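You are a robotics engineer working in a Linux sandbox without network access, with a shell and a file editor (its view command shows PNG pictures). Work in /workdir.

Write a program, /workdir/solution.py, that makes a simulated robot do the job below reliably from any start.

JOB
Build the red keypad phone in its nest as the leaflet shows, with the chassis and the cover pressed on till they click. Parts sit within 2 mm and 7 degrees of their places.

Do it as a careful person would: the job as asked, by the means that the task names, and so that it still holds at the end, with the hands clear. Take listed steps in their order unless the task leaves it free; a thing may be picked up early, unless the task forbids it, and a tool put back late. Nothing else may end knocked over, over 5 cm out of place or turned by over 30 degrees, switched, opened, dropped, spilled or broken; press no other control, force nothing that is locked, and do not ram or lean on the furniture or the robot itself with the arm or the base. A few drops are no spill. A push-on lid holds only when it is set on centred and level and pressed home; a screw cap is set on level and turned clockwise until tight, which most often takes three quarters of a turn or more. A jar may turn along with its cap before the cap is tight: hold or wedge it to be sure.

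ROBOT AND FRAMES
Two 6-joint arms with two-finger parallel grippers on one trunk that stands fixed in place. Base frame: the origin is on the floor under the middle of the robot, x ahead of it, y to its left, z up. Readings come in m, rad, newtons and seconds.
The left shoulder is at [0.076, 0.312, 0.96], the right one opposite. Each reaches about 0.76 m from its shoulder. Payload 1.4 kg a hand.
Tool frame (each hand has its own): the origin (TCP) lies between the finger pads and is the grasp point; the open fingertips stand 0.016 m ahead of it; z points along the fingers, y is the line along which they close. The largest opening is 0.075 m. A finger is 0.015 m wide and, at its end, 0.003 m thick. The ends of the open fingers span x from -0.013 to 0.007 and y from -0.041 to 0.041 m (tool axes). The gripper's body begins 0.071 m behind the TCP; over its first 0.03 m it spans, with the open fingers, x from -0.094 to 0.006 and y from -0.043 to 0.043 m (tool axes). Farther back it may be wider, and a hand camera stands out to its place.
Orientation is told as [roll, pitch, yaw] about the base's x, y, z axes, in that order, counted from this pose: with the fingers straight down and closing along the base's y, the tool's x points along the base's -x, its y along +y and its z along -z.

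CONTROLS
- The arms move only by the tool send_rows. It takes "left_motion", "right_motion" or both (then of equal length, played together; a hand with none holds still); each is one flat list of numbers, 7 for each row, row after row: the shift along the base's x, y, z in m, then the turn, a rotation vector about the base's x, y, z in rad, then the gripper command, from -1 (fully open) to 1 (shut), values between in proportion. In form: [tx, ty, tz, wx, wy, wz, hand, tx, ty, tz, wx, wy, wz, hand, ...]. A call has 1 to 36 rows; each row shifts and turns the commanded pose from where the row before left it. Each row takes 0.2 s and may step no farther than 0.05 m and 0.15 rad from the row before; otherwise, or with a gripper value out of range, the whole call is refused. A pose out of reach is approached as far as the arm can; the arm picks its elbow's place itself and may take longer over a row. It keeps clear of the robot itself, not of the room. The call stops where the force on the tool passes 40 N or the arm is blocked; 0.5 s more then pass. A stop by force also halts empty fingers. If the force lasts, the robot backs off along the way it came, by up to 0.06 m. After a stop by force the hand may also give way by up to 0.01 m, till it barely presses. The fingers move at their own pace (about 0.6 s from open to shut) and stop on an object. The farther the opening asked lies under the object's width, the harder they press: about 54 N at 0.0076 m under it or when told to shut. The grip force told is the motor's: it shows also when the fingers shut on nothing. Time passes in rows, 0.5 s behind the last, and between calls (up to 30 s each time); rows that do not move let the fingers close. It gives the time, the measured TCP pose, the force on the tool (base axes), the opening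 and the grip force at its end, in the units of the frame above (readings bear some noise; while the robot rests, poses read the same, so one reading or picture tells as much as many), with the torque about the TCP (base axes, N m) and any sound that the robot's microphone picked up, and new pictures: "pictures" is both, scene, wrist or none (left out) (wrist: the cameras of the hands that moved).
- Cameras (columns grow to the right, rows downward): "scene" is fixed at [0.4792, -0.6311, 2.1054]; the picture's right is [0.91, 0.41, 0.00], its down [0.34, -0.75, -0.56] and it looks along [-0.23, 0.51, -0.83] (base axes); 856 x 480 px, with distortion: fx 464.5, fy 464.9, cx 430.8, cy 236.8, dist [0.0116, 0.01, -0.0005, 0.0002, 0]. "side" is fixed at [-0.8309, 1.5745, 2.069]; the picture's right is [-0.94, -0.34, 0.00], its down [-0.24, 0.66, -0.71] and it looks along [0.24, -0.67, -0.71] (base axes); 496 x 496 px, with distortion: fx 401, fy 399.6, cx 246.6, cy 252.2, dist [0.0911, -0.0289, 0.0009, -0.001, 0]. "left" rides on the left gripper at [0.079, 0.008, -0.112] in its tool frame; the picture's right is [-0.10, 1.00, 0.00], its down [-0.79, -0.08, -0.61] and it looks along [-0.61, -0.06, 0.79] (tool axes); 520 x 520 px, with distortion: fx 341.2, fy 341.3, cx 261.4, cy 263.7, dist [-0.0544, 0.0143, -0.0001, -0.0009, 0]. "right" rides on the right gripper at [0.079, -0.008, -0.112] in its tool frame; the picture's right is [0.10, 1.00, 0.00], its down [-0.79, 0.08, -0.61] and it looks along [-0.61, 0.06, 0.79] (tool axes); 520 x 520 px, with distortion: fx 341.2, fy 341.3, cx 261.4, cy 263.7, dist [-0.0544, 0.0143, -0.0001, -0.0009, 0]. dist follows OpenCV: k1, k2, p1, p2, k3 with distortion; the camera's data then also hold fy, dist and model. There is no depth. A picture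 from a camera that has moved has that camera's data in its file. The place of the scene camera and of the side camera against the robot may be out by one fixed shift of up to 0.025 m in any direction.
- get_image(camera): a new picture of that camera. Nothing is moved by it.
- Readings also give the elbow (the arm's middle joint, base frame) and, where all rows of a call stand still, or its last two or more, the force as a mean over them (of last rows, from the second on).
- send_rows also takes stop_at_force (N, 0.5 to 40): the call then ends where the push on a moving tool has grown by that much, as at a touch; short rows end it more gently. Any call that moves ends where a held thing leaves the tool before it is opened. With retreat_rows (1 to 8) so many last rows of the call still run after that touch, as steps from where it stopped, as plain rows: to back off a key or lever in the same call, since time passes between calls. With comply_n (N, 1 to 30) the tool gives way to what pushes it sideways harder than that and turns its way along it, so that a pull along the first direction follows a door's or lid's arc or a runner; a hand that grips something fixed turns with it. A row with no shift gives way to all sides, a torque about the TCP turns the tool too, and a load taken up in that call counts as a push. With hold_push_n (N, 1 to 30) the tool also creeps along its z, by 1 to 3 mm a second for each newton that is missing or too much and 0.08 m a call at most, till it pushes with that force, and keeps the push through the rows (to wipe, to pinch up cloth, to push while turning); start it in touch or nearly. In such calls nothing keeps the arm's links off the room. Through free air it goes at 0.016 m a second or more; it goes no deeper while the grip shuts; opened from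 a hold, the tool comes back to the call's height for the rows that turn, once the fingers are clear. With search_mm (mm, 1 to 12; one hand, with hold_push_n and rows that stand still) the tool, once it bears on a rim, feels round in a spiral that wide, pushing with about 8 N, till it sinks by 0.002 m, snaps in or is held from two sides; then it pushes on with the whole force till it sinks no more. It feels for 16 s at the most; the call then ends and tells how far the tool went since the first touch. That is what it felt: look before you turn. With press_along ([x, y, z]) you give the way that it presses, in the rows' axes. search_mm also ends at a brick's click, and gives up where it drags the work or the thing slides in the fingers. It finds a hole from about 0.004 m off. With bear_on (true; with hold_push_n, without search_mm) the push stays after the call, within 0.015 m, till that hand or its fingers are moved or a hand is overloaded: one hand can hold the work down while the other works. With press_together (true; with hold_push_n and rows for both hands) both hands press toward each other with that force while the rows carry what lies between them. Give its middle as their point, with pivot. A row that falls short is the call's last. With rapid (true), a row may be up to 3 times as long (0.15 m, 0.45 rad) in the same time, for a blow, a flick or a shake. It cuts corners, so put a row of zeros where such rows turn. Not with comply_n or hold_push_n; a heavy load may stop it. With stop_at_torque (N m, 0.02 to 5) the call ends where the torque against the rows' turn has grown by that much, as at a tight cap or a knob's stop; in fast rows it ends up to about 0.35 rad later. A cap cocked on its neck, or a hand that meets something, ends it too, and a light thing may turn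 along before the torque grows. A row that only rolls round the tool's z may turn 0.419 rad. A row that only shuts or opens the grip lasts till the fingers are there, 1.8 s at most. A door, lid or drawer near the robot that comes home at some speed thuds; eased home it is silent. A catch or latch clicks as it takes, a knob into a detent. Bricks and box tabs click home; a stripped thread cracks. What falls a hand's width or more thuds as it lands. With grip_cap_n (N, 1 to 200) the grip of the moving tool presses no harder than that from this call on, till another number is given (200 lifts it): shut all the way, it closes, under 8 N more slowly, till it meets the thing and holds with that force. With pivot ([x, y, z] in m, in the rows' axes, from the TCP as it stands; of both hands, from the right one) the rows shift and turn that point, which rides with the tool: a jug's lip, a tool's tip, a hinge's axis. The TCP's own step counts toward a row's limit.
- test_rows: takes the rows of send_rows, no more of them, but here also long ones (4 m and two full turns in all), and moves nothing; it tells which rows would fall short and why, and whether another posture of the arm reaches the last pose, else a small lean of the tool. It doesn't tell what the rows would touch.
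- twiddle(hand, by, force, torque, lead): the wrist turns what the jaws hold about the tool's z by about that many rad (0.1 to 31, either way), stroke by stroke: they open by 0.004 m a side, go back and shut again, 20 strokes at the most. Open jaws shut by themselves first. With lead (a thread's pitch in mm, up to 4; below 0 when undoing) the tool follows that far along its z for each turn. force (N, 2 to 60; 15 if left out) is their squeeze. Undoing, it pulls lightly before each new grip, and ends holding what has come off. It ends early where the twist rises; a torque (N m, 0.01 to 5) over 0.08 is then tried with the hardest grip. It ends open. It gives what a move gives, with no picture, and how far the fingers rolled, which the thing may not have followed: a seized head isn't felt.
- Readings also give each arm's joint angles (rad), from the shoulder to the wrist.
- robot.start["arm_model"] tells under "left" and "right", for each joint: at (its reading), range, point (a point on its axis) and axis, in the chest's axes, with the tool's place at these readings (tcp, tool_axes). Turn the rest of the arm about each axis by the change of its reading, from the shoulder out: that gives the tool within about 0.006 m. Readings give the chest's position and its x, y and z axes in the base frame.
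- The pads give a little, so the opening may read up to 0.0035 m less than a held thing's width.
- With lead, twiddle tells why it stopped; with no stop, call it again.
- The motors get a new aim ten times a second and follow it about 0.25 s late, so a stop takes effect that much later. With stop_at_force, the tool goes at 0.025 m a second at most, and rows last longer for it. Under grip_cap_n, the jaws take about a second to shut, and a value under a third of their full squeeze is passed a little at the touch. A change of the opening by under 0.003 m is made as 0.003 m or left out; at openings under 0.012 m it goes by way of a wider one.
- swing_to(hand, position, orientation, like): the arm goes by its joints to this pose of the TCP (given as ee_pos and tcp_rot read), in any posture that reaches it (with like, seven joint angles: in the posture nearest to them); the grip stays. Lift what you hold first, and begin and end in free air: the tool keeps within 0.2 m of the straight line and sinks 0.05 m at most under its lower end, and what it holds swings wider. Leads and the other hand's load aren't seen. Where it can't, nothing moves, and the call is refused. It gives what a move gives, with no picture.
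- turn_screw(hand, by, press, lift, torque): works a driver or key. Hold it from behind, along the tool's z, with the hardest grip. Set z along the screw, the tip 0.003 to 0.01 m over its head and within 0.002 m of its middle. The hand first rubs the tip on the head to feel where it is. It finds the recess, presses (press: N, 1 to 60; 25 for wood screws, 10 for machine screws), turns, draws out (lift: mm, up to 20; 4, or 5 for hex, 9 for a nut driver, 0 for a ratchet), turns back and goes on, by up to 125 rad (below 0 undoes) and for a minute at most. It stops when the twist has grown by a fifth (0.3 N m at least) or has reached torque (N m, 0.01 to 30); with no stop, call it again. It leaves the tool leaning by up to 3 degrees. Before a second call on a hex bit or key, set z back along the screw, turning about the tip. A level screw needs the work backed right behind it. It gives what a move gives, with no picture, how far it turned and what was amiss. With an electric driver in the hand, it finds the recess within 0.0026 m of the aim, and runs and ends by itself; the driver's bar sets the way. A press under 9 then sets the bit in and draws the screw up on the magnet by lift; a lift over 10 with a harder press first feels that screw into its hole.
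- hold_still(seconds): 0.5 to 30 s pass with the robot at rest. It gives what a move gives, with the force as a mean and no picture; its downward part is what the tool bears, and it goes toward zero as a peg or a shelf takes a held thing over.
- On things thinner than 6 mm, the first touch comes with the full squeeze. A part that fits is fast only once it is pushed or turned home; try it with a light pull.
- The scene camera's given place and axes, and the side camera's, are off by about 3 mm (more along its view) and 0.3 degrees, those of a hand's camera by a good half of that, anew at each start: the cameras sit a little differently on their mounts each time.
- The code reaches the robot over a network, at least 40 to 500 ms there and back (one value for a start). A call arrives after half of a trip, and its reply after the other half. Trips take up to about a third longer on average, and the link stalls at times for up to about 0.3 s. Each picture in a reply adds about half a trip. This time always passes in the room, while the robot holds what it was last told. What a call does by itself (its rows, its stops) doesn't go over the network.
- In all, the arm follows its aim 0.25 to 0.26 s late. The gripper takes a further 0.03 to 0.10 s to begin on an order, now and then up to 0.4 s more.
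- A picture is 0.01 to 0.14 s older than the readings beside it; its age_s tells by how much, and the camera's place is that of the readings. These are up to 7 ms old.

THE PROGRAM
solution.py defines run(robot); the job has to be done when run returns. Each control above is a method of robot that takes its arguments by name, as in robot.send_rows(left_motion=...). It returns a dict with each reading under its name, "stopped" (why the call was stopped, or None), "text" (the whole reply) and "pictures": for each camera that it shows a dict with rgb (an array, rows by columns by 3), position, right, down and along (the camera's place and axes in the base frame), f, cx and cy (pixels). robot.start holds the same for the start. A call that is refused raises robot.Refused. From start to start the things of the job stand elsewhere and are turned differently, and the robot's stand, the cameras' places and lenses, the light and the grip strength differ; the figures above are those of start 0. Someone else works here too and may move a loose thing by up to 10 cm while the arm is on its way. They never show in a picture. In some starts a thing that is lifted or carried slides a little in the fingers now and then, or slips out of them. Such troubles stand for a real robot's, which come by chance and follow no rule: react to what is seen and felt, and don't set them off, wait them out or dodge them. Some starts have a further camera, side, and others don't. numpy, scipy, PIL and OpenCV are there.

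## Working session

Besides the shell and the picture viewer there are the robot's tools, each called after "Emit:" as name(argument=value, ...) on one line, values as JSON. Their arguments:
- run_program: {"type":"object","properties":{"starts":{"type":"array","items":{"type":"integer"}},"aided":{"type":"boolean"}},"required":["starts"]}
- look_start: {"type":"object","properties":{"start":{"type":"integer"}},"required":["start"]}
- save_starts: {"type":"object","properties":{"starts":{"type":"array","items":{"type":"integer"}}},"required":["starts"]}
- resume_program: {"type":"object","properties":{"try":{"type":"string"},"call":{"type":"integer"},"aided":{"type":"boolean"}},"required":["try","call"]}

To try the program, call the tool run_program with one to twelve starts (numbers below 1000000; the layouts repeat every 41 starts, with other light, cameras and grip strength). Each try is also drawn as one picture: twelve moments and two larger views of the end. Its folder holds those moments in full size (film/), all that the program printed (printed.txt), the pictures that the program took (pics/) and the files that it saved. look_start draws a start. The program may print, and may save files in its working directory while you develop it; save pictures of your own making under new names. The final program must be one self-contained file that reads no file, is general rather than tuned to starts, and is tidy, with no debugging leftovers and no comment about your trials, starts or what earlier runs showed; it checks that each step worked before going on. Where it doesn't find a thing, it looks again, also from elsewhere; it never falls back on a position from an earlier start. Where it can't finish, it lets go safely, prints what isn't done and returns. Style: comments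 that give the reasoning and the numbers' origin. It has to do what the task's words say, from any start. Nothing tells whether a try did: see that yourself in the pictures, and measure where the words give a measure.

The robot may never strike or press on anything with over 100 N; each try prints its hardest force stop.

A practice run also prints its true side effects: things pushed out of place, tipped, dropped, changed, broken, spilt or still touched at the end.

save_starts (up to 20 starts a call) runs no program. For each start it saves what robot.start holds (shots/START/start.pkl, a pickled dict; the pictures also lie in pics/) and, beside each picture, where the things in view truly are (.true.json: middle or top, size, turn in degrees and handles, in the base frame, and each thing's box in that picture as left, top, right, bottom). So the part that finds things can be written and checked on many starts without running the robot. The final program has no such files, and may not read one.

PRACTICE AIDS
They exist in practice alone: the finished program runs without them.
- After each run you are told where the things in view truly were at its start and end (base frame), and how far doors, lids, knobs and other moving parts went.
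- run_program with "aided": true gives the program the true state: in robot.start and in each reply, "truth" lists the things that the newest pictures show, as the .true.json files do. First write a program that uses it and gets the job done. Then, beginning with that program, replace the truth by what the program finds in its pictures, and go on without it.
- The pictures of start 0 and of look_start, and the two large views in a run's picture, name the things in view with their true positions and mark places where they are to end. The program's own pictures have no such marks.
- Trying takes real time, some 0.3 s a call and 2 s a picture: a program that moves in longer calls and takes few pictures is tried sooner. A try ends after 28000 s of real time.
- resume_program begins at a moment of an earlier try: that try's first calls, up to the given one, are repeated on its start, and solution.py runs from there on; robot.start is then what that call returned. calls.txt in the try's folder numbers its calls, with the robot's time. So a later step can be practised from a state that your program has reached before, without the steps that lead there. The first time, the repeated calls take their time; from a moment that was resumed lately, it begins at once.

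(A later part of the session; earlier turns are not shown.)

```bash
cd /workdir && cat src/00_head.py src/10_geom.py src/20_shapes.py src/25_models.py src/50_world.py
```

```text
"""Build the red keypad phone in its nest.

The arms are soft and their readings are millimetres and degrees out, while the parts have some
0.6 mm of play. So all places come from the hands' cameras: the edges of block models of the parts
are fitted to each picture, which tells where the hand is against the mat or the nest, how the part
lies in the fingers, and afterwards whether it lies flat in its seat.
"""
from collections import namedtuple
from contextlib import suppress
from itertools import product

import cv2
import numpy as np
from scipy.optimize import linprog
from scipy.spatial.transform import Rotation

MM = 0.001
DEG = np.pi / 180
UNITS = np.repeat([MM, DEG], 3)


# ---------------------------------------------------------------- geometry

def turn(vector):
    return Rotation.from_rotvec(vector).as_matrix()


def turn_of(matrix):
    return Rotation.from_matrix(matrix).as_rotvec()


def pose(rotation, position):
    frame = np.eye(4)
    frame[:3, :3], frame[:3, 3] = rotation, position
    return frame


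def flat_pose(x, y, z, yaw=0.0):
    return pose(turn([0, 0, yaw]), [x, y, z])


def inverse(frame):
    return pose(frame[:3, :3].T, -frame[:3, :3].T @ frame[:3, 3])


def apply(frame, points):
    return np.asarray(points) @ frame[:3, :3].T + frame[:3, 3]


def nudged(frame, step):
    """The frame after a shift step[:3] and a turn step[3:] in its own axes."""
    return frame @ pose(turn(step[3:]), step[:3])


def step_between(start, end):
    """The step for which nudged(start, step) is end."""
    relative = inverse(start) @ end
    return np.r_[relative[:3, 3], turn_of(relative[:3, :3])]


def yaw_of(frame):
    return np.arctan2(frame[1, 0], frame[0, 0])


def wrapped(angle):
    return (angle + np.pi) % (2 * np.pi) - np.pi


def nearest_turn(matrix):
    left, _, right = np.linalg.svd(matrix)
    return left @ right

# ------------------------------------------------------------------ shapes

BENCH_Z = 0.740
BENCH, BLUE, NAVY, TEAL = (195, 180, 145), (75, 170, 210), (55, 85, 165), (45, 120, 115)
RED, ORANGE, YELLOW, GREEN = (185, 55, 50), (230, 135, 45), (235, 195, 55), (45, 125, 65)
WHITE, STEEL, PLATE, GREY = (228, 228, 218), (195, 192, 185), (165, 165, 165), (140, 142, 150)
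SMOKE, SLATE, BLACK = (70, 65, 65), (60, 60, 60), (40, 40, 42)
GOLD, BRASS, LENS = (215, 170, 70), (165, 125, 40), (36, 33, 68)
SIDE_SHADE = 0.6


def slab(length, width, z0, z1, colour, at=(0, 0), radius=0.0, wall=np.inf, trust=1.0):
    """An upright block; with a wall it is open at the top, like a tray."""
    x, y = at
    return dict(low=(x - length / 2, y - width / 2, z0), high=(x + length / 2, y + width / 2, z1),
                colour=colour, radius=radius, wall=wall, trust=trust)


def patch(length, width, z, colour, at=(0, 0), radius=0.0, trust=1.0):
    return slab(length, width, z, z + 0.02, colour, at, radius, trust=trust)


def disc(diameter, z, colour, at=(0, 0), trust=1.0):
    return patch(diameter, diameter, z, colour, at, diameter / 2, trust)


def ridge(length, width, z, at, bright=False):
    """The thin wall round a pocket, which shows as a dark line, or as a bright one if it is of steel."""
    return dict(patch(length, width, z, None, at, trust=1.5 if bright else 0.5), line=-1 if bright else 1)


class Shape:
    """Upright blocks with rounded corners, and points along their upper and lower rims."""

    def __init__(self, *blocks):
        self.low, self.high, self.radius, self.wall = (np.array([b[key] for b in blocks], float) * MM
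                                                       for key in ('low', 'high', 'radius', 'wall'))
        self.colour = np.array([b['colour'] for b in blocks if b['colour'] is not None], float)
        self.middle = (self.low + self.high)[:, :2] / 2
        self.straight = (self.high - self.low)[:, :2] / 2 - self.radius[:, None]
        self.size = self.high.max(0) - self.low.min(0)
        rows = []
        for number, entry in enumerate(blocks):
            low, high = self.low[number, 2], self.high[number, 2]
            # A lower rim lies in its own shadow and is the less sure one.
            rims = [(high, 1.0)] + [(low, 0.4)] * int(high - low > 0.6 * MM)
            for height, trust in rims * (entry['trust'] > 0):
                for spot, along, spacing in self.rim(number):
                    rows.append([*spot, height, *along, 0, spacing, trust * entry['trust'], number])
        rows = np.array(rows)
        self.points, self.along, self.spacing, self.trust = rows[:, :3], rows[:, 3:6], rows[:, 6], rows[:, 7]
        self.block = rows[:, 8].astype(int)
        self.lines = np.array([entry.get('line', 0) for entry in blocks])[self.block]
        self.lot = (np.arange(len(rows)) * 0.618034) % 1

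    def rim(self, number):
        middle, straight, radius = self.middle[number], self.straight[number], self.radius[number]
        spacing = np.clip((straight.max() + radius) / 12, 0.7 * MM, 4 * MM)
        for quarter in range(4):
            out = np.round([np.cos(quarter * np.pi / 2), np.sin(quarter * np.pi / 2)])
            along = np.array([-out[1], out[0]])
            half = straight @ np.abs(along) - (0.6 * MM if radius == 0 else 0)
            count = int(2 * half / spacing + 0.7)
            for share in (np.arange(count) + 0.5) / max(count, 1):
                yield middle + out * (straight + radius) + along * half * (2 * share - 1), along, spacing
            count = int(radius * np.pi / 2 / spacing + 0.3)
            for angle in (np.arange(count) + 0.5) / max(count, 1) * np.pi / 2:
                ray = out * np.cos(angle) + along * np.sin(angle)
                yield middle + (out + along) * straight + ray * radius, (-ray[1], ray[0]), spacing


FINGER_PIECES = [
    [(5.4, 0, 15.1), (-6.3, 0, 15.1), (6.3, 2.5, 15.6), (-6.3, 2.5, 15.1), (6.4, 7.4, -12.2), (6.4, 0, -12.2),
     (-26.2, 0, -12.2)],
    [(6.4, 7.4, -12.2), (6.4, 0, -12.2), (-26.2, 0, -12.2), (6.8, 25.5, -57), (6.8, 0, -57), (-58, 0, -57),
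     (-20, 27, -57)]]
FINGER_OUTLINE = [(5.39, 0, 15.09), (-6.28, 0, 15.08), (-35.6, 0, -25), (6.26, 2.51, 15.56), (6.35, 7.35, -12.16),
                  (6.74, 20.63, -45)]
BODY_BELOW = 0.29


def finger_points(points, side, opening):
    points = np.array(points, float) * MM
    points[:, 1] = side * (points[:, 1] + opening / 2)
    return points



# The parts as measured in close pictures, in mm. A part's x runs from the earpiece end of the
# phone to its microphone end, and its origin is the middle of its underside.
SHAPES = {
    'nest': Shape(slab(163.1, 91.5, 0, 7.85, PLATE, trust=0), patch(163.1, 91.5, 7.9, PLATE, trust=0.5),
                  patch(9.05, 51.9, 9.1, YELLOW, (-75.45, 0)),
                  *[slab(24.85, 4.75, 8.1, 11.5, BLACK, (x * 54.83, y * 30)) for x in (-1, 1) for y in (-1, 1)],
                  *[slab(4.45, 16.45, 8.1, 11.5, BLACK, (x * 65, y * 19.7)) for x in (-1, 1) for y in (-1, 1)]),
    'face shell': Shape(slab(124.2, 54.2, 0, 4.1, RED, radius=8, wall=1.5),
                        patch(34.8, 33.8, 2.1, SMOKE, (-23.45, 0), 1), patch(2.9, 11.8, 2.1, SMOKE, (-53.4, 0), 1.4),
                        *[patch(6.5, 11.6, 2.1, SMOKE, (7.45 + 8.2 * row, y), 1.2)
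                          for row in range(5) for y in (-13, 0, 13)]),
    'earpiece': Shape(slab(9.8, 18, 0.6, 4.5, BLACK), patch(7.85, 15.3, 5.15, STEEL),
                      *[patch(2, 2.3, 5.3, GOLD, (0, y)) for y in (-5, 5)]),
    'microphone': Shape(slab(9, 12.9, 1.1, 4.85, ORANGE), disc(5.8, 5.25, STEEL)),
    'display': Shape(slab(42, 39.9, 0, 5.05, STEEL, trust=0), patch(42, 39.9, 5.1, STEEL),
                     patch(15.7, 18, 5.35, ORANGE, (13.3, 0)), patch(3.1, 14, 5.4, BLACK, (6.9, 0))),
    'keypad': Shape(slab(44, 42, 0, 4.55, WHITE, trust=0), patch(44, 42, 4.6, WHITE), patch(2.9, 24, 5.1, GREEN, (-20, 0)),
                    *[disc(3.05, 5, GREY, (7.95 * row + 0.4, y)) for row in range(-2, 3) for y in (-13, 0, 13)]),
    'main board': Shape(slab(116.2, 47.3, 0.3, 1.25, GREEN), patch(32, 30, 3.2, STEEL, (-26, 0)),
                        patch(18, 21, 3.2, STEEL, (17, -6.5)), patch(7.7, 8.6, 2.95, STEEL, (54.1, 0))),
    'chassis': Shape(slab(124, 54, 0, 7.2, GREY, radius=8), slab(17.4, 27.6, 7.2, 10.6, SLATE, (-2.7, 0), trust=0),
                     *[patch(1.5, 2.7, 10.95, GOLD, (x, y)) for x in (-5.4, -2.8, -0.2) for y in (-4, 4)],
                     *[patch(3.3, 2.1, 7.45, GOLD, (10.7, y)) for y in (-4, 0, 4)],
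                     ridge(13.45, 11, 7.65, (-50.8, 15.6)), ridge(15.4, 14.8, 7.65, (-50.8, -8.2)),
                     ridge(17.3, 26, 7.65, (-33.1, 0)), ridge(12, 17.9, 7.4, (-18.3, 0)),
                     ridge(40.3, 46.1, 7.65, (28, 0)), ridge(10.4, 32, 7.65, (53.4, 0)),
                     ridge(16.8, 27.7, 12, (-2.7, 0), bright=True)),
    'vibration motor': Shape(slab(8.9, 16.1, 0.65, 4.35, BRASS), patch(5.15, 12.6, 4.9, STEEL, radius=0.8)),
    'torch lamp': Shape(slab(11, 9.1, 0.3, 5.45, WHITE), disc(4.2, 5.9, YELLOW)),
    'camera': Shape(slab(13, 13, 0.4, 4.85, SLATE), disc(5.7, 5.4, LENS, trust=0.6)),
    'aerial': Shape(slab(6.8, 29.9, 0.4, 5.8, ORANGE)),
    'loudspeaker': Shape(slab(14.6, 23.6, 0.5, 5.7, NAVY), patch(9.7, 19, 6.2, SLATE, radius=3.5)),
    'test card': Shape(slab(15.2, 24.85, 0.3, 0.8, TEAL), patch(15.2, 16.75, 0.85, YELLOW, (0, -4.05))),
    'small battery': Shape(slab(38.1, 44.1, 0.5, 5.75, BLACK), patch(7.3, 40.4, 6.1, YELLOW, (-13.55, 0))),
    'battery cover': Shape(slab(124, 54, 0, 8.1, RED, radius=8), disc(6.8, 9.1, WHITE, (-50.6, 15.55)),
                           disc(9.2, 9.5, SMOKE, (-50.8, -8.2))),
}

# Each mat is a kit tray: its parts lie on risers at these spots, about 10 mm over the bench.
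RISER_TOP = {'left mat': 10, 'right mat': 10.3}
KITS = {'left mat': {'face shell': (0, -108.1), 'main board': (0, -22.2), 'display': (-42.1, 56),
                     'keypad': (42.1, 56), 'earpiece': (-42.1, 122.1), 'microphone': (42.1, 122.1)},
        'right mat': {'small battery': (-56, 51.9), 'aerial': (6.1, 51.9), 'loudspeaker': (58.1, 51.9),
                      'camera': (-66.1, 120), 'torch lamp': (-22, 120), 'vibration motor': (22.1, 120),
                      'test card': (66.2, 120)}}
# A riser is about 0.8 times as long and as wide as its part.
SHAPES.update({mat: Shape(slab(190, 300, 0, 3, BLUE, radius=8),
                          *[slab(*SHAPES[name].size[:2] * 0.8 / MM, 3, RISER_TOP[mat], BLUE, spot, trust=0)
                            for name, spot in kit.items()]) for mat, kit in KITS.items()})


# --------------------------------------------------------------- the bench

BENCH_AREA = (0.14, 0.76, -0.52, 0.52)
# Where a hand's camera looks from when it searches: x, y (for the left hand), z and lean.
LOOKOUTS = [(0.24, 0.22, 1.0, -5), (0.36, 0.2, 1.0, 0), (0.46, 0.24, 0.92, 0), (0.52, 0.33, 0.92, 14),
            (0.48, 0.15, 0.91, 15), (0.24, 0.05, 0.97, -5), (0.26, 0.38, 0.97, -5), (0.36, 0.05, 0.93, 6)]
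PARKED = (0.27, 0.4, 0.95)
ON_RISER = (0.2, 0.2, 0.05, 0.1, 0.1, 0.3)
LYING = (0, 0, 1.5, 2, 2, 0)            # on the bench, on a mat, or aslant on its edge
FALLEN = (3, 3, 1, 5, 5, 8)
# Where a lost part is sought from: metres ahead and aside of its last place, and the hand's turn.
SEARCH = [(0, 0, 0), (0.07, 0, 0), (-0.07, 0, 0), (0, 0.08, 50), (0, -0.08, -50), (0, 0, 80), (0, 0, -80)]


def is_large(part):
    return part.shape.size.max() > 0.1


class World:
    """What is known of the things on the bench, and the looking that keeps it true."""

    def __init__(self, robot):
        self.arms = {side: Arm(robot, side) for side in ('left', 'right')}
        self.things = {name: Thing(name, shape, flat_pose(0, 0, BENCH_Z)) for name, shape in SHAPES.items()}
        for mat, kit in KITS.items():
            for name, spot in kit.items():
                self[name].put(flat_pose(*np.array([*spot, RISER_TOP[mat]]) * MM), ON_RISER, self[mat])
        self.known, self.fixes = [], {}

    def __getitem__(self, name):
        return self.things[name]

    def group(self, host):
        """The host and all that it carries."""
        return sorted((thing for thing in self.things.values() if host in thing.chain()), key=lambda thing: thing is not host)

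    def besides(self, part):
        return [thing for thing in self.known if thing is not part]

    def park(self, arm):
        x, y, z = PARKED
        arm.travel(pose(tool_axes(0), [x, y * np.sign(arm.pivots[0, 1]), z]), pictures='none')

    def lookout(self, arm, number):
        x, y, z, lean = LOOKOUTS[number]
        arm.travel(pose(tool_axes(0, lean * DEG), [x, y * np.sign(arm.pivots[0, 1]), z]), FULL_OPENING)
        return arm.view()

    def survey(self):
        """Find the mats, the nest, the chassis and the cover."""
        views = []
        for side, arm in self.arms.items():
            self.make_way(arm)
            mine = [self.lookout(arm, number) for number in range(3)]
            settle_camera(mine)
            arm.cast = colour_cast(mine)
            for view in mine:
                view.cast = arm.cast
            self.find(self[side + ' mat'], [(arm, view) for view in mine[:2]], [arm], first=True)
            self.square_up(arm, self[side + ' mat'], mine)
            views += [(arm, view) for view in mine]
        for name in ('nest', 'chassis', 'battery cover'):
            self.find(self[name], views, list(self.arms.values())[::-1])

    def square_up(self, arm, mat, views):
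        """One picture can't tell a turned mat from a turned hand; the hand's way over the mat can."""
        seen = []
        for view in views:
            if self.fix(arm, mat, view, 0.7):
                seen.append((arm.hand.place, view.read))
        if len(seen) > 1:
            true, read = (np.array([complex(*frame[:2, 3]) for frame in frames]) for frames in zip(*seen))
            angle = np.angle(np.vdot(true - true.mean(), read - read.mean()))
            shift = read.mean() - true.mean() * np.exp(1j * angle)
            change = flat_pose(shift.real, shift.imag, 0, angle)
            mat.put(change @ mat.place, SURE)
            arm.hand.place = change @ seen[-1][0]
            arm.learn_error(seen[-1][1])
        arm.note(arm.reply)

    def make_way(self, arm):
        """Park the other arm if it is on this side of its shoulder."""
        for other in self.arms.values():
            if other is not arm and (other.read[1, 3] * np.sign(other.pivots[0, 1]) < 0.33 or other.read[2, 3] < 0.9):
                self.park(other)

    def find(self, thing, views, arms, first=False):
        """Search the views for the thing, and then new ones from the other lookouts."""
        if self.spot(thing, views, BENCH_AREA, first):
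            return
        for number in list(range(3, len(LOOKOUTS))) + [2, 1, 0]:
            for arm in arms:
                self.make_way(arm)
                if self.spot(thing, [(arm, self.lookout(arm, number))], BENCH_AREA, first):
                    return
        raise Trouble(f'the {thing.name} is not to be seen')

    def spot(self, thing, views, area, first=False):
        """Put a loose thing where the views show it best; False if none shows it well."""
        group = self.group(thing)
        others = [other for other in self.known if other not in group]
        cell = np.clip(np.hypot(*thing.shape.size[:2]) / 45, 1 * MM, 5 * MM)
        trials = []
        for arm, view in views:
            arm.hand.put(arm.true_of(view.read), SURE)
            thing.put(flat_pose(0, 0, BENCH_Z), SURE)
            found = sightings(view, group, others, area, cell)
            trials += [(score, place, arm, view) for score, place in found]
        best = None
        for _, place, arm, view in sorted(trials, key=lambda trial: -trial[0])[:2 if first else 6]:
            for half_turn in (0,) if first else (0, np.pi):
                # Before its first fix a hand's tilt is some degrees out; only then is it fitted too.
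                arm.hand.put(arm.true_of(view.read), (5, 5, 5, 4, 4, 2) if first else (0, 0, 2, 0.3, 0.3, 0))
                lying = (1.5, 1.5, 1.5) if thing.name not in (*KITS, 'nest') else (0, 0, 0)
                thing.put(place @ flat_pose(0, 0, lying[0] * MM, half_turn), (40, 40, *lying, 15))
                edges = fit(view, group + others, [arm.hand, thing], (12, 9, 6, 4, 3, 2), group)
                share, count = edges.agreement() if edges else (0, 0)
                merit = share ** 2 * np.sqrt(count)
                note('spot', thing.name, arm.side, thing.place[:3, 3], yaw_of(thing.place) / DEG, share, count)
                if share > 0.6 and count > 30 and (best is None or merit > best[0]):
                    best = merit, thing.place, arm, view, arm.hand.place
        if best is not None:
            _, place, arm, view, arm.hand.place = best
            thing.put(place, SURE if thing.name in (*KITS, 'nest') else LYING)
            self.known = others + group
            if first:
                arm.learn_error(view.read)
        for arm, _ in views:
            arm.note(arm.reply)
        return best is not None

    def refind(self, arm, part):
        """Search round its last place for a part that has slipped or been moved, and then all over."""
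        last = part.frame
        self.known = self.besides(part)
        heading = arm.heading(last)
        # From this height the smallest part is some 15 px long and the view covers 9 cm to each side.
        height = 0.09 + 0.8 * part.shape.size.max()
        for ahead, aside, swing in SEARCH:
            middle = apply(flat_pose(*last[:2, 3], BENCH_Z, heading), [ahead, aside, 0])
            frames = [pose(axes, middle - axes[:, 2] * height)
                      for axes in (tool_axes(heading + swing * DEG, lean * DEG) for lean in (0, 15, -15, 30, 45))]
            frame = next((frame for frame in frames if arm.room(frame, 0.3) > 0.05 and arm.clears_body(frame)), None)
            if frame is not None:
                arm.travel(frame, FULL_OPENING)
                if self.make_out(arm, part, last, middle, 0.12):
                    return
        for number in range(len(LOOKOUTS)):
            for arm in self.arms.values():
                self.make_way(arm)
                self.lookout(arm, number)
                if self.make_out(arm, part, last, arm.hand.place[:3, 3], 0.2):
                    return
        raise Trouble(f'the {part.name} is not to be seen')

    def set_apart(self, part, frame):
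        """A large part on the bench is a root of its own: it shows enough edges to fix a hand by."""
        part.put(frame, LYING)
        self.fixes = {key: fix for key, fix in self.fixes.items() if part.name not in key}

    def nearest_root(self, point):
        def distance(root):
            beyond = np.abs(apply(inverse(root.frame), point)[:2]) - root.shape.size[:2] / 2
            return np.linalg.norm(np.maximum(beyond, 0))

        root = min((self[name] for name in ('nest', *KITS)), key=distance)
        return root, distance(root)

    def make_out(self, arm, part, last, middle, span):
        """Seek the part in the newest picture, lying on whatever is there; False if it doesn't show."""
        view, others = arm.view(), self.known
        self.fix(arm, self.nearest_root(middle)[0], view, 0.6)
        eye, top = arm.camera.frame[:3, 3], [0, 0, part.shape.high[0, 2]]
        part.put(flat_pose(0, 0, BENCH_Z + 0.007), SURE)
        area = np.repeat(middle[:2], 2) + [-span, span, -span, span]
        cell = np.clip(np.hypot(*part.shape.size[:2]) / 45, 1 * MM, 5 * MM)
        best = None
        for score, seen in sightings(view, [part], others, area, cell, 4):
            ray = apply(seen, top) - eye
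            for quarter in range(4):
                place = seen @ flat_pose(0, 0, 0, quarter * np.pi / 2)
                for _ in range(3):
                    # The part is where the ray to its top meets the height that it would lie at.
                    place = rested(others, part, place)
                    place[:3, 3] += eye + ray * (apply(place, top)[2] - eye[2]) / ray[2] - apply(place, top)
                for reaches in ((8, 6, 4, 3), (3.01, 2)):
                    part.put(place, FALLEN)
                    edges = fit(view, others + [part], [part], reaches, [part])
                    place = rested(others, part, part.place)
                share = edges.agreement()[0] if edges else 0
                alike = resemblance(view, others + [part], part)
                # A part that looks the same both ways round has most likely kept its turn.
                merit = share * alike * (1 + 0.06 * np.cos(yaw_of(part.place) - yaw_of(last)))
                note('make out', part.name, score, part.place[:3, 3] / MM, yaw_of(part.place) / DEG, share, alike)
                if share > 0.45 and alike > 0.35 and (best is None or merit > best[0]):
                    best = merit, part.place
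        if best is not None:
            root, distance = self.nearest_root(best[1][:3, 3])
            if is_large(part) and (distance > 0 or root.name in KITS):
                self.set_apart(part, best[1])
            else:
                part.lay(best[1], FALLEN, root)
            self.known = others + [part]
        record(self, arm, part, view, None)
        return best is not None

    def attend(self, arm, root):
        """Take up the hand's error as it was last seen at this root."""
        if (arm.side, root.name) in self.fixes:
            arm.error = self.fixes[arm.side, root.name][1]
            arm.note(arm.reply)

    def look(self, arm, root, part=None):
        """Fix the hand, what it holds and what the root carries by the newest picture."""
        last = self.fixes.get((arm.side, root.name))
        moved = step_between(last[0], arm.read) if last else np.ones(6)
        edges = self.fix(arm, root, arm.view(), min(1, np.linalg.norm(moved[:3]) / 0.4 + np.linalg.norm(moved[3:]) / 6), part)
        if edges is None:
            self.fixes.pop((arm.side, root.name), None)
            raise Lost(root)
        arm.learn_error(arm.read)
        self.fixes[arm.side, root.name] = arm.read, arm.error
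        return edges

    def fix(self, arm, root, view, far, part=None):
        """Fit a view; far (0 to 1) tells how far the hand has come since its error was last seen."""
        hand, lens = arm.hand, arm.camera.place
        ground = [thing for thing in self.known if root in thing.chain()]
        tracked = ground + [thing for thing in self.known if hand in thing.chain()]
        if part is not root and part in ground:
            ground.remove(part)
        start = arm.true_of(view.read)

        def attempts():
            """Ever wider searches (far, turn of the camera), as long as the best fit is a poor one."""
            yield far, np.zeros(3)
            for wide, enough in [(far, 0.6 if far < 0.1 else 0.8)] + [(1, 0.55)] * int(far < 0.7):
                if share < enough:
                    hand.place = start
                    yield from ((wide, swing) for swing in camera_turns(view, self.known, (4 + 4 * wide) * DEG, ground, 2))

        merit, share, place, doubt = 30, 0, None, None
        for wide, swing in attempts():
            hand.put(start, np.repeat([1.5 + 9 * wide, 0.25 + wide], 3))
            hand.place = start @ lens @ pose(turn(swing), np.zeros(3)) @ inverse(lens)
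            edges = fit(view, self.known, [hand], (9, 6, 4, 3), ground)
            agreed, count = edges.agreement() if edges else (0, 0)
            # A freer hand fits a little better in any case, so it has to fit clearly better.
            if count / (1.25 if wide > far else 1) > merit:
                merit, share, place, doubt = count / (1.25 if wide > far else 1), agreed, hand.place, hand.doubt
        if share < 0.4:
            hand.place = start
            record(self, arm, root, view, None)
            return None
        hand.place, hand.doubt = place, doubt
        if part is not None and part.host is hand:
            # What slides in the fingers slides downward, by up to the 6 mm that they cover of it.
            part.place = pose(part.place[:3, :3], part.expected[:3, 3])
            slide_to_fit([view], self.known, part, 6 * MM)
        elif part is not None and part is not root:
            slide_to_fit([view], self.known, part)
        edges = fit(view, self.known, [hand] + [thing for thing in tracked if thing.doubt.any()], (3.01, 2.5, 2), tracked)
        record(self, arm, root, view, edges)
        return edges
```

```bash
cd /workdir && cat src/60_plan.py src/90_run.py dev/hooks.py dev/run1.py
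```

```text
# ---------------------------------------------------------------- planning

Step = namedtuple('Step', 'part host seat wall tip across squeeze')
# The leaflet's steps in order. seat: the part's place in its host (mm). wall: how high the walls
# or pins that guide it stand over the seat. tip: the fingertips' height over its underside, chosen
# to clear these walls. across: the axes along which the fingers have room beside it. squeeze: in N.
STEPS = [
    Step('face shell', 'nest', (0, 0, 7.6), 3.8, 1.0, 'y', 20),
    Step('microphone', 'face shell', (53.7, 0, 1.7), 2.3, 2.3, 'xy', 15),
    Step('earpiece', 'face shell', (-52.9, 0, 1.7), 2.3, 2.3, 'xy', 15),
    Step('keypad', 'face shell', (23.8, 0, 1.7), 2.3, 2.3, 'y', 15),
    Step('display', 'face shell', (-23.5, 0, 1.7), 2.3, 2.3, 'y', 15),
    Step('main board', 'face shell', (0, 0, 6.3), 3, -1.6, 'y', 15),
    Step('chassis', 'face shell', (0, 0, 5), 2.8, 2.0, 'y', 25),
    Step('vibration motor', 'chassis', (-17.8, 0, 7.05), 3, 2.6, 'y', 15),
    Step('torch lamp', 'chassis', (-50.8, 15.6, 7.05), 3, 2.8, 'xy', 15),
    Step('camera', 'chassis', (-50.8, -8, 7.05), 3, 2.8, 'x', 15),
    Step('aerial', 'chassis', (53.4, 0, 7.05), 3, 2.8, 'xy', 15),
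    Step('loudspeaker', 'chassis', (-33, 0, 7.05), 3, 2.8, 'y', 15),
    Step('test card', 'chassis', (-2, 0, 10.55), 1.5, -2.5, 'xy', 14),
    Step('small battery', 'chassis', (28, 0, 7.05), 3, 2.8, 'y', 20),
    Step('battery cover', 'chassis', (0, 0, 9), 3, 2.0, 'y', 25),
]
CLICKING = ('chassis', 'battery cover')
# The steps whose parts lie in sight until this part covers them.
COVERED = {'main board': STEPS[1:5], 'chassis': STEPS[5:6], 'battery cover': STEPS[7:14]}
LEANS = (0, 5, -5, 10, -10, 15, 20, -20, 25, 30, 35, 40, 45)
FETCH_TIP = 1.8                         # mm, as tip above, for a grip that only brings a part to the bench
DETOUR_COST = 1.5                       # as much as a lean of 18 degrees
SWING = 45 * DEG                        # how far one push turns a part that no grip reaches
Grip = namedtuple('Grip', 'arm hold width yaw lean')
# The free bench, in x and y from the nest, which is fixed on it: up to its edges, the leaflet and the next kit.
FREE_BENCH = np.array([[-0.234, -0.4], [0.185, 0.4]])


def hold_on(shape, yaw, lean, tip):
    """The hand's frame in a part's frame, with the fingers' patch of contact at the part's middle."""
    x, z = (values.ravel() for values in np.meshgrid(np.arange(-20, 6.1, 0.2), np.arange(FINGER_END, 0, -0.2)))
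    # The inner face of a finger: a straight front edge, a flat end and a slanting back edge.
    face = np.c_[x, 0 * x, z][x > -6.3 - 0.73 * (FINGER_END - z)] * MM
    axes = tool_axes(yaw, lean)
    face = face @ axes.T
    lift = tip - face[:, 2].min()
    touching = (face[:, 2] + lift >= 0) & (face[:, 2] + lift <= shape.high[0, 2])
    return pose(axes, [*-face[touching, :2].mean(0), lift])


def grips_on(shape, arms, across, tip):
    """All the ways to hold a part; at yaw 0 the fingers close along its y."""
    return [Grip(arm, hold_on(shape, yaw * DEG, lean * DEG, tip * MM), shape.size[int(yaw % 180 == 0)], yaw, lean)
            for lean in LEANS for yaw in (0, 90, 180, 270) for arm in arms
            if 'xy'[yaw % 180 == 0] in across and shape.size[int(yaw % 180 == 0)] < FULL_OPENING - 0.01]


def awkwardness(grip, *places, bend=STEADY_BEND):
    """How poor a grip is for a part at these places: a lean narrows both the hold and the view."""
    room = 1
    for place in places:
        end = place @ grip.hold
        room = min(room, grip.arm.room(end, bend))
        if room < 0.07 or grip.arm.room(raised(end, TRAVEL_Z + 0.005 - end[2, 3]), bend - 0.3) < 0.07:
            return np.inf
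    return (grip.lean / 15) ** 2 + 0.1 / room


def ranked(grips, *places, bend=STEADY_BEND):
    """The grips that reach all the places, as (cost, grip), best first."""
    costs = [(awkwardness(grip, *places, bend=bend), grip) for grip in grips]
    return sorted((entry for entry in costs if entry[0] < np.inf), key=lambda entry: entry[0])


def fitting_grips(world, step, seat):
    return [grip for _, grip in ranked(grips_on(SHAPES[step.part], world.arms.values(), step.across, step.tip), seat)]


def allowed(world, grip, *places):
    world.make_way(grip.arm)
    return grip.arm.clears_body(*[place @ grip.hold for place in places])


def crowding(world, part, grip, place):
    """How high (mm) over the underside of a part at this place the ground is where the open fingers must go."""
    along, across = np.meshgrid(np.linspace(-7, 7, 6) * MM, grip.width / 2 + np.linspace(1, 8, 5) * MM)
    spots = np.c_[np.tile(along.ravel(), 2), np.r_[across.ravel(), -across.ravel()], np.zeros(2 * along.size)]
    spots = apply(place @ flat_pose(0, 0, 0, grip.yaw * DEG), spots)
    return (heights(world.besides(part), spots) - spots[:, 2]).max() / MM


def hemmed_in(world, part, grip, place):
    """Whether a large part lies so close to something that less than 3 mm of its side is free."""
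    return is_large(part) and crowding(world, part, grip, place) > max(part.shape.high[0, 2] / MM - 3, 1)


def fetching_grips(world, part, place):
    """The grips (cost, grip) that only have to lift the part from this place, best first."""
    # The fingers have more room beside a large part, so the arm may be less steady.
    grips = ranked(grips_on(part.shape, world.arms.values(), 'xy', FETCH_TIP), place, bend=0.4 if is_large(part) else STEADY_BEND)
    return sorted(((0.15 * cost + max(0, crowding(world, part, grip, place)), grip) for cost, grip in grips
                   if not hemmed_in(world, part, grip, place)), key=lambda entry: entry[0])[:10]


def astray(world, points):
    """How far each point lies outside the free bench."""
    low, high = world['nest'].frame[:2, 3] + FREE_BENCH
    return np.maximum(low - points[..., :2], points[..., :2] - high).max(-1)


def stages(world, part):
    """For twelve turns of the part, the place nearest to the nest's front with room for it and the fingers."""
    length, width = sorted(part.shape.size[:2])[::-1]
    spine = np.linspace(-0.5, 0.5, 5)[:, None] * (length - width) * np.eye(3)[part.shape.size[:2].argmax()]
    spots = np.stack(np.meshgrid(np.arange(0.25, 0.55, 0.01), np.arange(-0.4, 0.4, 0.01), BENCH_Z), -1).reshape(-1, 3)
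    spots = spots[np.linalg.norm(spots - world['nest'].frame[:3, 3] + [0.07, 0, 0], axis=1).argsort()]
    for yaw in np.arange(12) * 30 * DEG:
        points = spots[:, None] + apply(flat_pose(0, 0, 0, yaw), spine)
        clear = astray(world, points).max(1) < -width / 2 - 0.01
        for thing in world.besides(part):
            beyond = np.abs(apply(inverse(thing.frame), points)[..., :2]) - thing.shape.size[:2] / 2
            clear &= np.linalg.norm(np.maximum(beyond, 0), axis=2).min(1) > width / 2 + 0.02
        if clear.any():
            yield flat_pose(*spots[clear.argmax()], yaw)


def detours(world, part, fitting, seat):
    """The ways (cost, grip, stage, later grip) of bringing a part to its seat by way of the bench."""
    fetching = fetching_grips(world, part, part.frame)
    for stage in stages(world, part):
        way = np.linalg.norm((stage - seat)[:2, 3])
        for later_cost, later in ranked(fitting[:4], stage, seat)[:2]:
            for cost, grip in fetching:
                yield DETOUR_COST + cost + 0.15 * awkwardness(grip, stage) + later_cost + 2 * way, grip, stage, later


def plan(world, step, seat, failed):
    """The grip for the part where it lies, and where to put it down for a better one (None: straight to its seat).

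    failed lists the grips (side, yaw, lean) that have been tried in vain at this place. If no grip reaches, both are None.
    """
    def price(option):
        return option[0] + 2 * failed.count(name_of(option[1]))

    def options():
        part, fitting = world[step.part], fitting_grips(world, step, seat)
        direct = [(cost, grip, None, None) for cost, grip in ranked(fitting, part.frame, seat)
                  if not hemmed_in(world, part, grip, part.frame)]
        # What is thin can't be taken up from the bench again, and it tips less when held by its ends.
        if step.tip < 0:
            yield from sorted(direct, key=lambda option: price(option) + 3 * bool(option[1].yaw % 180))
            return
        # A small part that has fallen goes by the bench in any case: there it lies flat and at a known height.
        if not is_large(part) and part.doubt[2] > 0.5 * MM:
            direct = []
        yield from sorted((option for option in direct if price(option) < DETOUR_COST), key=price)
        yield from sorted(direct + list(detours(world, part, fitting, seat)), key=price)[:40]

    lying = world[step.part].frame
    for cost, grip, stage, later in options():
        if cost < np.inf and (allowed(world, grip, lying, seat) if stage is None
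                              else allowed(world, grip, lying, stage) and allowed(world, later, stage, seat)):
            return grip, stage
    return None, None


def outlooks(arm, spot):
    """The cost and the poses of the hand with its fingertips at a spot, turned 60 degrees to either side if it reaches."""
    for swing, lean in product((60, 45, 30), (10, 20, 30, 40)):
        turns = [tool_axes(arm.heading(spot) + side * swing * DEG, lean * DEG) for side in (-1, 1)]
        frames = [pose(axes, spot[:3, 3] - fingertip(axes)) for axes in turns]
        if all(arm.room(raised(frame, max(0, TRAVEL_Z - frame[2, 3])), 0.3) > 0.05 for frame in frames):
            return lean - swing, frames
    return np.inf, frames


def swung(part, pivot, angle):
    """The part's frame after a turn about the point that lies so far along its x."""
    middle = apply(part.frame, [pivot, 0, 0])
    return flat_pose(*middle, angle) @ flat_pose(*-middle) @ part.frame


def swings(world, part):
    """The ways (cost, contact, pivot, angle) of pushing one end of a part round the other, toward where a grip reaches it."""
    length, width = part.shape.size[:2]
    # The grid is widened by the room that the fingers need afterwards.
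    grid = top_grid(part, 9) * [1, 1.4, 0]
    for end, side, offset in product((-1, 1), (-1, 1), (0.2, 0.38)):
        # Pushed at e from its middle, a slab turns about a point 0.08 L^2 / e to the other side.
        pivot, angle = -end * length * 0.08 / offset, -end * side * SWING
        points = np.array([apply(swung(part, pivot, angle * share), grid) for share in (0.5, 1)]).reshape(-1, 3)
        blocked = np.maximum(heights(world.besides(part), points) - points[:, 2] - MM, 0.5 * astray(world, points)).clip(0, 6 * MM)
        # What stands near the pivot only turns the part; what stands before the finger is pushed along.
        cost = 10 * np.mean(blocked / MM * np.tile((grid[:, 0] - pivot) / length * 2, 2) ** 2)
        # A part may lag behind the push, so it should be in reach before the end; else a second swing is needed.
        places = [(share, swung(part, pivot, share * angle)) for share in (0.75, 1.3)]
        then = next((share + 0.3 * price for share, place in places
                     for price, grip in fetching_grips(world, part, place) if allowed(world, grip, place)), None)
        if then is not None:
            yield cost + then, np.array([end * offset * length, side * width / 2, part.shape.high[0, 2] - 3 * MM]), pivot, angle


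def plan_swing(world, part):
    """The arm, the hand's way and the part's place afterwards, for the best swing that a hand can make."""
    # At best the fingertips come down 12 mm clear of the part; if they can't, on its rim or on its top.
    options = sorted(product(swings(world, part), (12, 6, 0, -6)), key=lambda option: option[0][0] - 0.08 * option[1])
    for (_, contact, pivot, angle), behind in options:
        tips = [apply(part.frame, contact + [0, np.sign(contact[1]) * gap * MM, 0]) for gap in (behind + 7, behind, behind - 5)]
        tips = np.array(tips + [apply(swung(part, pivot, angle * share), contact) for share in np.linspace(0.1, 1, 11)])
        if (heights(world.besides(part), tips) > tips[:, 2]).any():
            continue
        for lean, arm in product((0, 10, -10, 20, -20, 30, -30, 40, 45), world.arms.values()):
            axes = tool_axes(0, lean * DEG)
            way = [pose(axes, tip - fingertip(axes)) for tip in tips[1:]]
            if (min(arm.room(frame, 0.45) for frame in way[::4]) > 0.03 and arm.room(raised(way[-1], 0.05), 0.3) > 0.02
                    and arm.clears_body(way[0], way[-1])):
                return arm, way, swung(part, pivot, angle)
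    raise Trouble(f'no hand reaches the {part.name}')


def name_of(grip):
    return grip.arm.side, grip.yaw, grip.lean


def run(robot):
    job, to_do = Job(robot), list(STEPS)
    try:
        job.world.survey()
        while to_do:
            job.assemble(to_do[0])
            del to_do[0]
        print('The phone is built; the chassis and the cover have clicked home.')
    except (Trouble, robot.Refused) as reason:
        print(f'Not finished, as {reason}. Not fitted: {", ".join(step.part for step in to_do)}.')
    if job.doubtful:
        print(f'Not seen to lie flat: {", ".join(sorted(job.doubtful))}.')
    with suppress(robot.Refused):
        job.withdraw()

# ---- dev hooks
import pickle, os, time, json, traceback
np.set_printoptions(precision=1, suppress=True, linewidth=220, floatmode='fixed')
DEV = dict(calls=0, looks=0, clock=0.0)
def note(*a):
    if a[0] in ('spot',) and not CONFIG.get('spots'): return
    with open('log.txt', 'a') as fh:
        print(f"[{DEV['calls']}|{DEV['looks']}|{DEV['clock']:.0f}]", *[f'{x:.2f}' if isinstance(x, (float, np.floating)) else (f'({x[0]:.2g} {x[1]})' if isinstance(x, tuple) and len(x) == 2 else x) for x in a], file=fh)
def truth(part):
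    t = DEV.get('truth', {}).get(part.name)
    return '' if not t else f"T[{t['centre'][0]*1000:.0f} {t['centre'][1]*1000:.0f} {t['foot_top_z'][0]*1000-740:.0f} y{t['yaw']:.0f} t{t.get('tilt', 0)}]"
class Spy:
    def __init__(s, robot): s.r = robot; s.start = robot.start; s.Refused = robot.Refused
    def __getattr__(s, name):
        f = getattr(s.r, name)
        def call(**kw):
            s.n = vars(s).get('n', 0) + 1
            if s.n > CONFIG.get('most', 1200): raise RuntimeError('call budget')
            o = f(**kw); DEV['calls'] += 1; DEV['clock'] = o.get('clock') or DEV['clock']
            if o.get('truth') and o.get('pictures'): DEV['truth'] = {t['name']: t for t in o['truth']}
            extra = [l for l in o['text'].split('\n') if not l.startswith(('left_', 'right_', 'clock', 'chest', 'pictures', 'truth', 'taken')) and l.strip() != 'taken' and 'joints allow' not in l and 'stops so far' not in l and 'every row is in' not in l and 'would fall short' not in l and 'head pan' not in l]
            if extra: note('   reply:', ' / '.join(extra)[:300])
            with open('replies.pkl', 'ab') as fh: pickle.dump((DEV['calls'], name, kw, {k: v for k, v in o.items() if k != 'pictures'}), fh)
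            return o
        return call
def state_of(world):
    name = lambda t: t.name if t else None
    things = list(world.things.values()) + [t for a in world.arms.values() for t in (a.hand, a.camera)]
    return dict(things={t.name: {**{k: v for k, v in vars(t).items() if k not in ('shape', 'host')}, 'host': name(t.host)} for t in things},
                known=[t.name for t in world.known], world={k: v for k, v in vars(world).items() if k not in ('arms', 'things', 'known')},
                arms={s: {k: (name(v) if k == 'load' else v) for k, v in vars(a).items() if k not in ('robot', 'hand', 'camera')} for s, a in world.arms.items()})
def load_state(world, st):
    things = {t.name: t for t in list(world.things.values()) + [t for a in world.arms.values() for t in (a.hand, a.camera)]}
    for n, d in st['things'].items(): vars(things[n]).update({**d, 'host': things.get(d['host'])})
    world.known = [things[n] for n in st['known']]; vars(world).update(st['world'])
    for s, d in st['arms'].items(): vars(world.arms[s]).update({**d, 'load': things.get(d.get('load'))})
def record(world, arm, root, view, edges):
    DEV['looks'] += 1
    os.makedirs('looks', exist_ok=True)
    st = state_of(world)
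    for a in st['arms'].values(): a['reply'] = {k: v for k, v in a['reply'].items() if k != 'pictures'}
    e = None if edges is None else dict(u=view.pixels(edges.in_camera()), r=edges.misses(), w=edges.weight, t=edges.trust, owner=[edges.things[i].name for i in edges.owner])
    pic = dict(rgb=cv2.imencode('.png', view.rgb)[1], f=view.focal[0], fy=view.focal[1], cx=view.centre[0], cy=view.centre[1], dist=view.dist)
    pickle.dump(dict(state=st, side=arm.side, root=root.name, pic=pic, opening=view.opening, read=view.read, edges=e, truth=DEV.get('truth'), calls=DEV['calls']), open(f"looks/{DEV['looks']:03d}.pkl", 'wb'))
    if edges is None or edges.agreement()[0] < 0.5: note('   weak look', root.name, edges and edges.agreement())
def checkpoint(world, index):
    pickle.dump(dict(state=state_of(world), dev=DEV, index=index), open(f'check{index}.pkl', 'wb'))
    note('=== step', index, STEPS[index].part if index < len(STEPS) else 'end')
def begin(robot):
    spy = Spy(robot)
    if CONFIG.get('resume'):
        folder, index = CONFIG['resume']
        spy.start = pickle.load(open(f'/workdir/runs/{folder}/start.pkl', 'rb'))
        if CONFIG.get('look'):
            ck = pickle.load(open(f"/workdir/runs/{folder}/looks/{CONFIG['look']:03d}.pkl", 'rb')); DEV.update(calls=ck['calls'], looks=CONFIG['look'], truth=ck['truth'] or {})
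        else:
            ck = pickle.load(open(f'/workdir/runs/{folder}/check{index}.pkl', 'rb')); DEV.update(ck['dev'])
        job = Job(spy); load_state(job.world, ck['state'])
    else:
        job, index = Job(spy), None
    pickle.dump(spy.start, open('start.pkl', 'wb'))
    return job, index
def run(robot):
    job, index = begin(robot)
    try:
        if index is None:
            job.world.survey(); index = 0
        for i in range(index, CONFIG.get('until', len(STEPS))):
            checkpoint(job.world, i)
            job.assemble(STEPS[i])
        checkpoint(job.world, i + 1)
        job.withdraw()
        print('done', DEV['calls'], DEV['looks'])
    except Exception: print(''.join(traceback.format_exc().splitlines(True)[-5:]))
```

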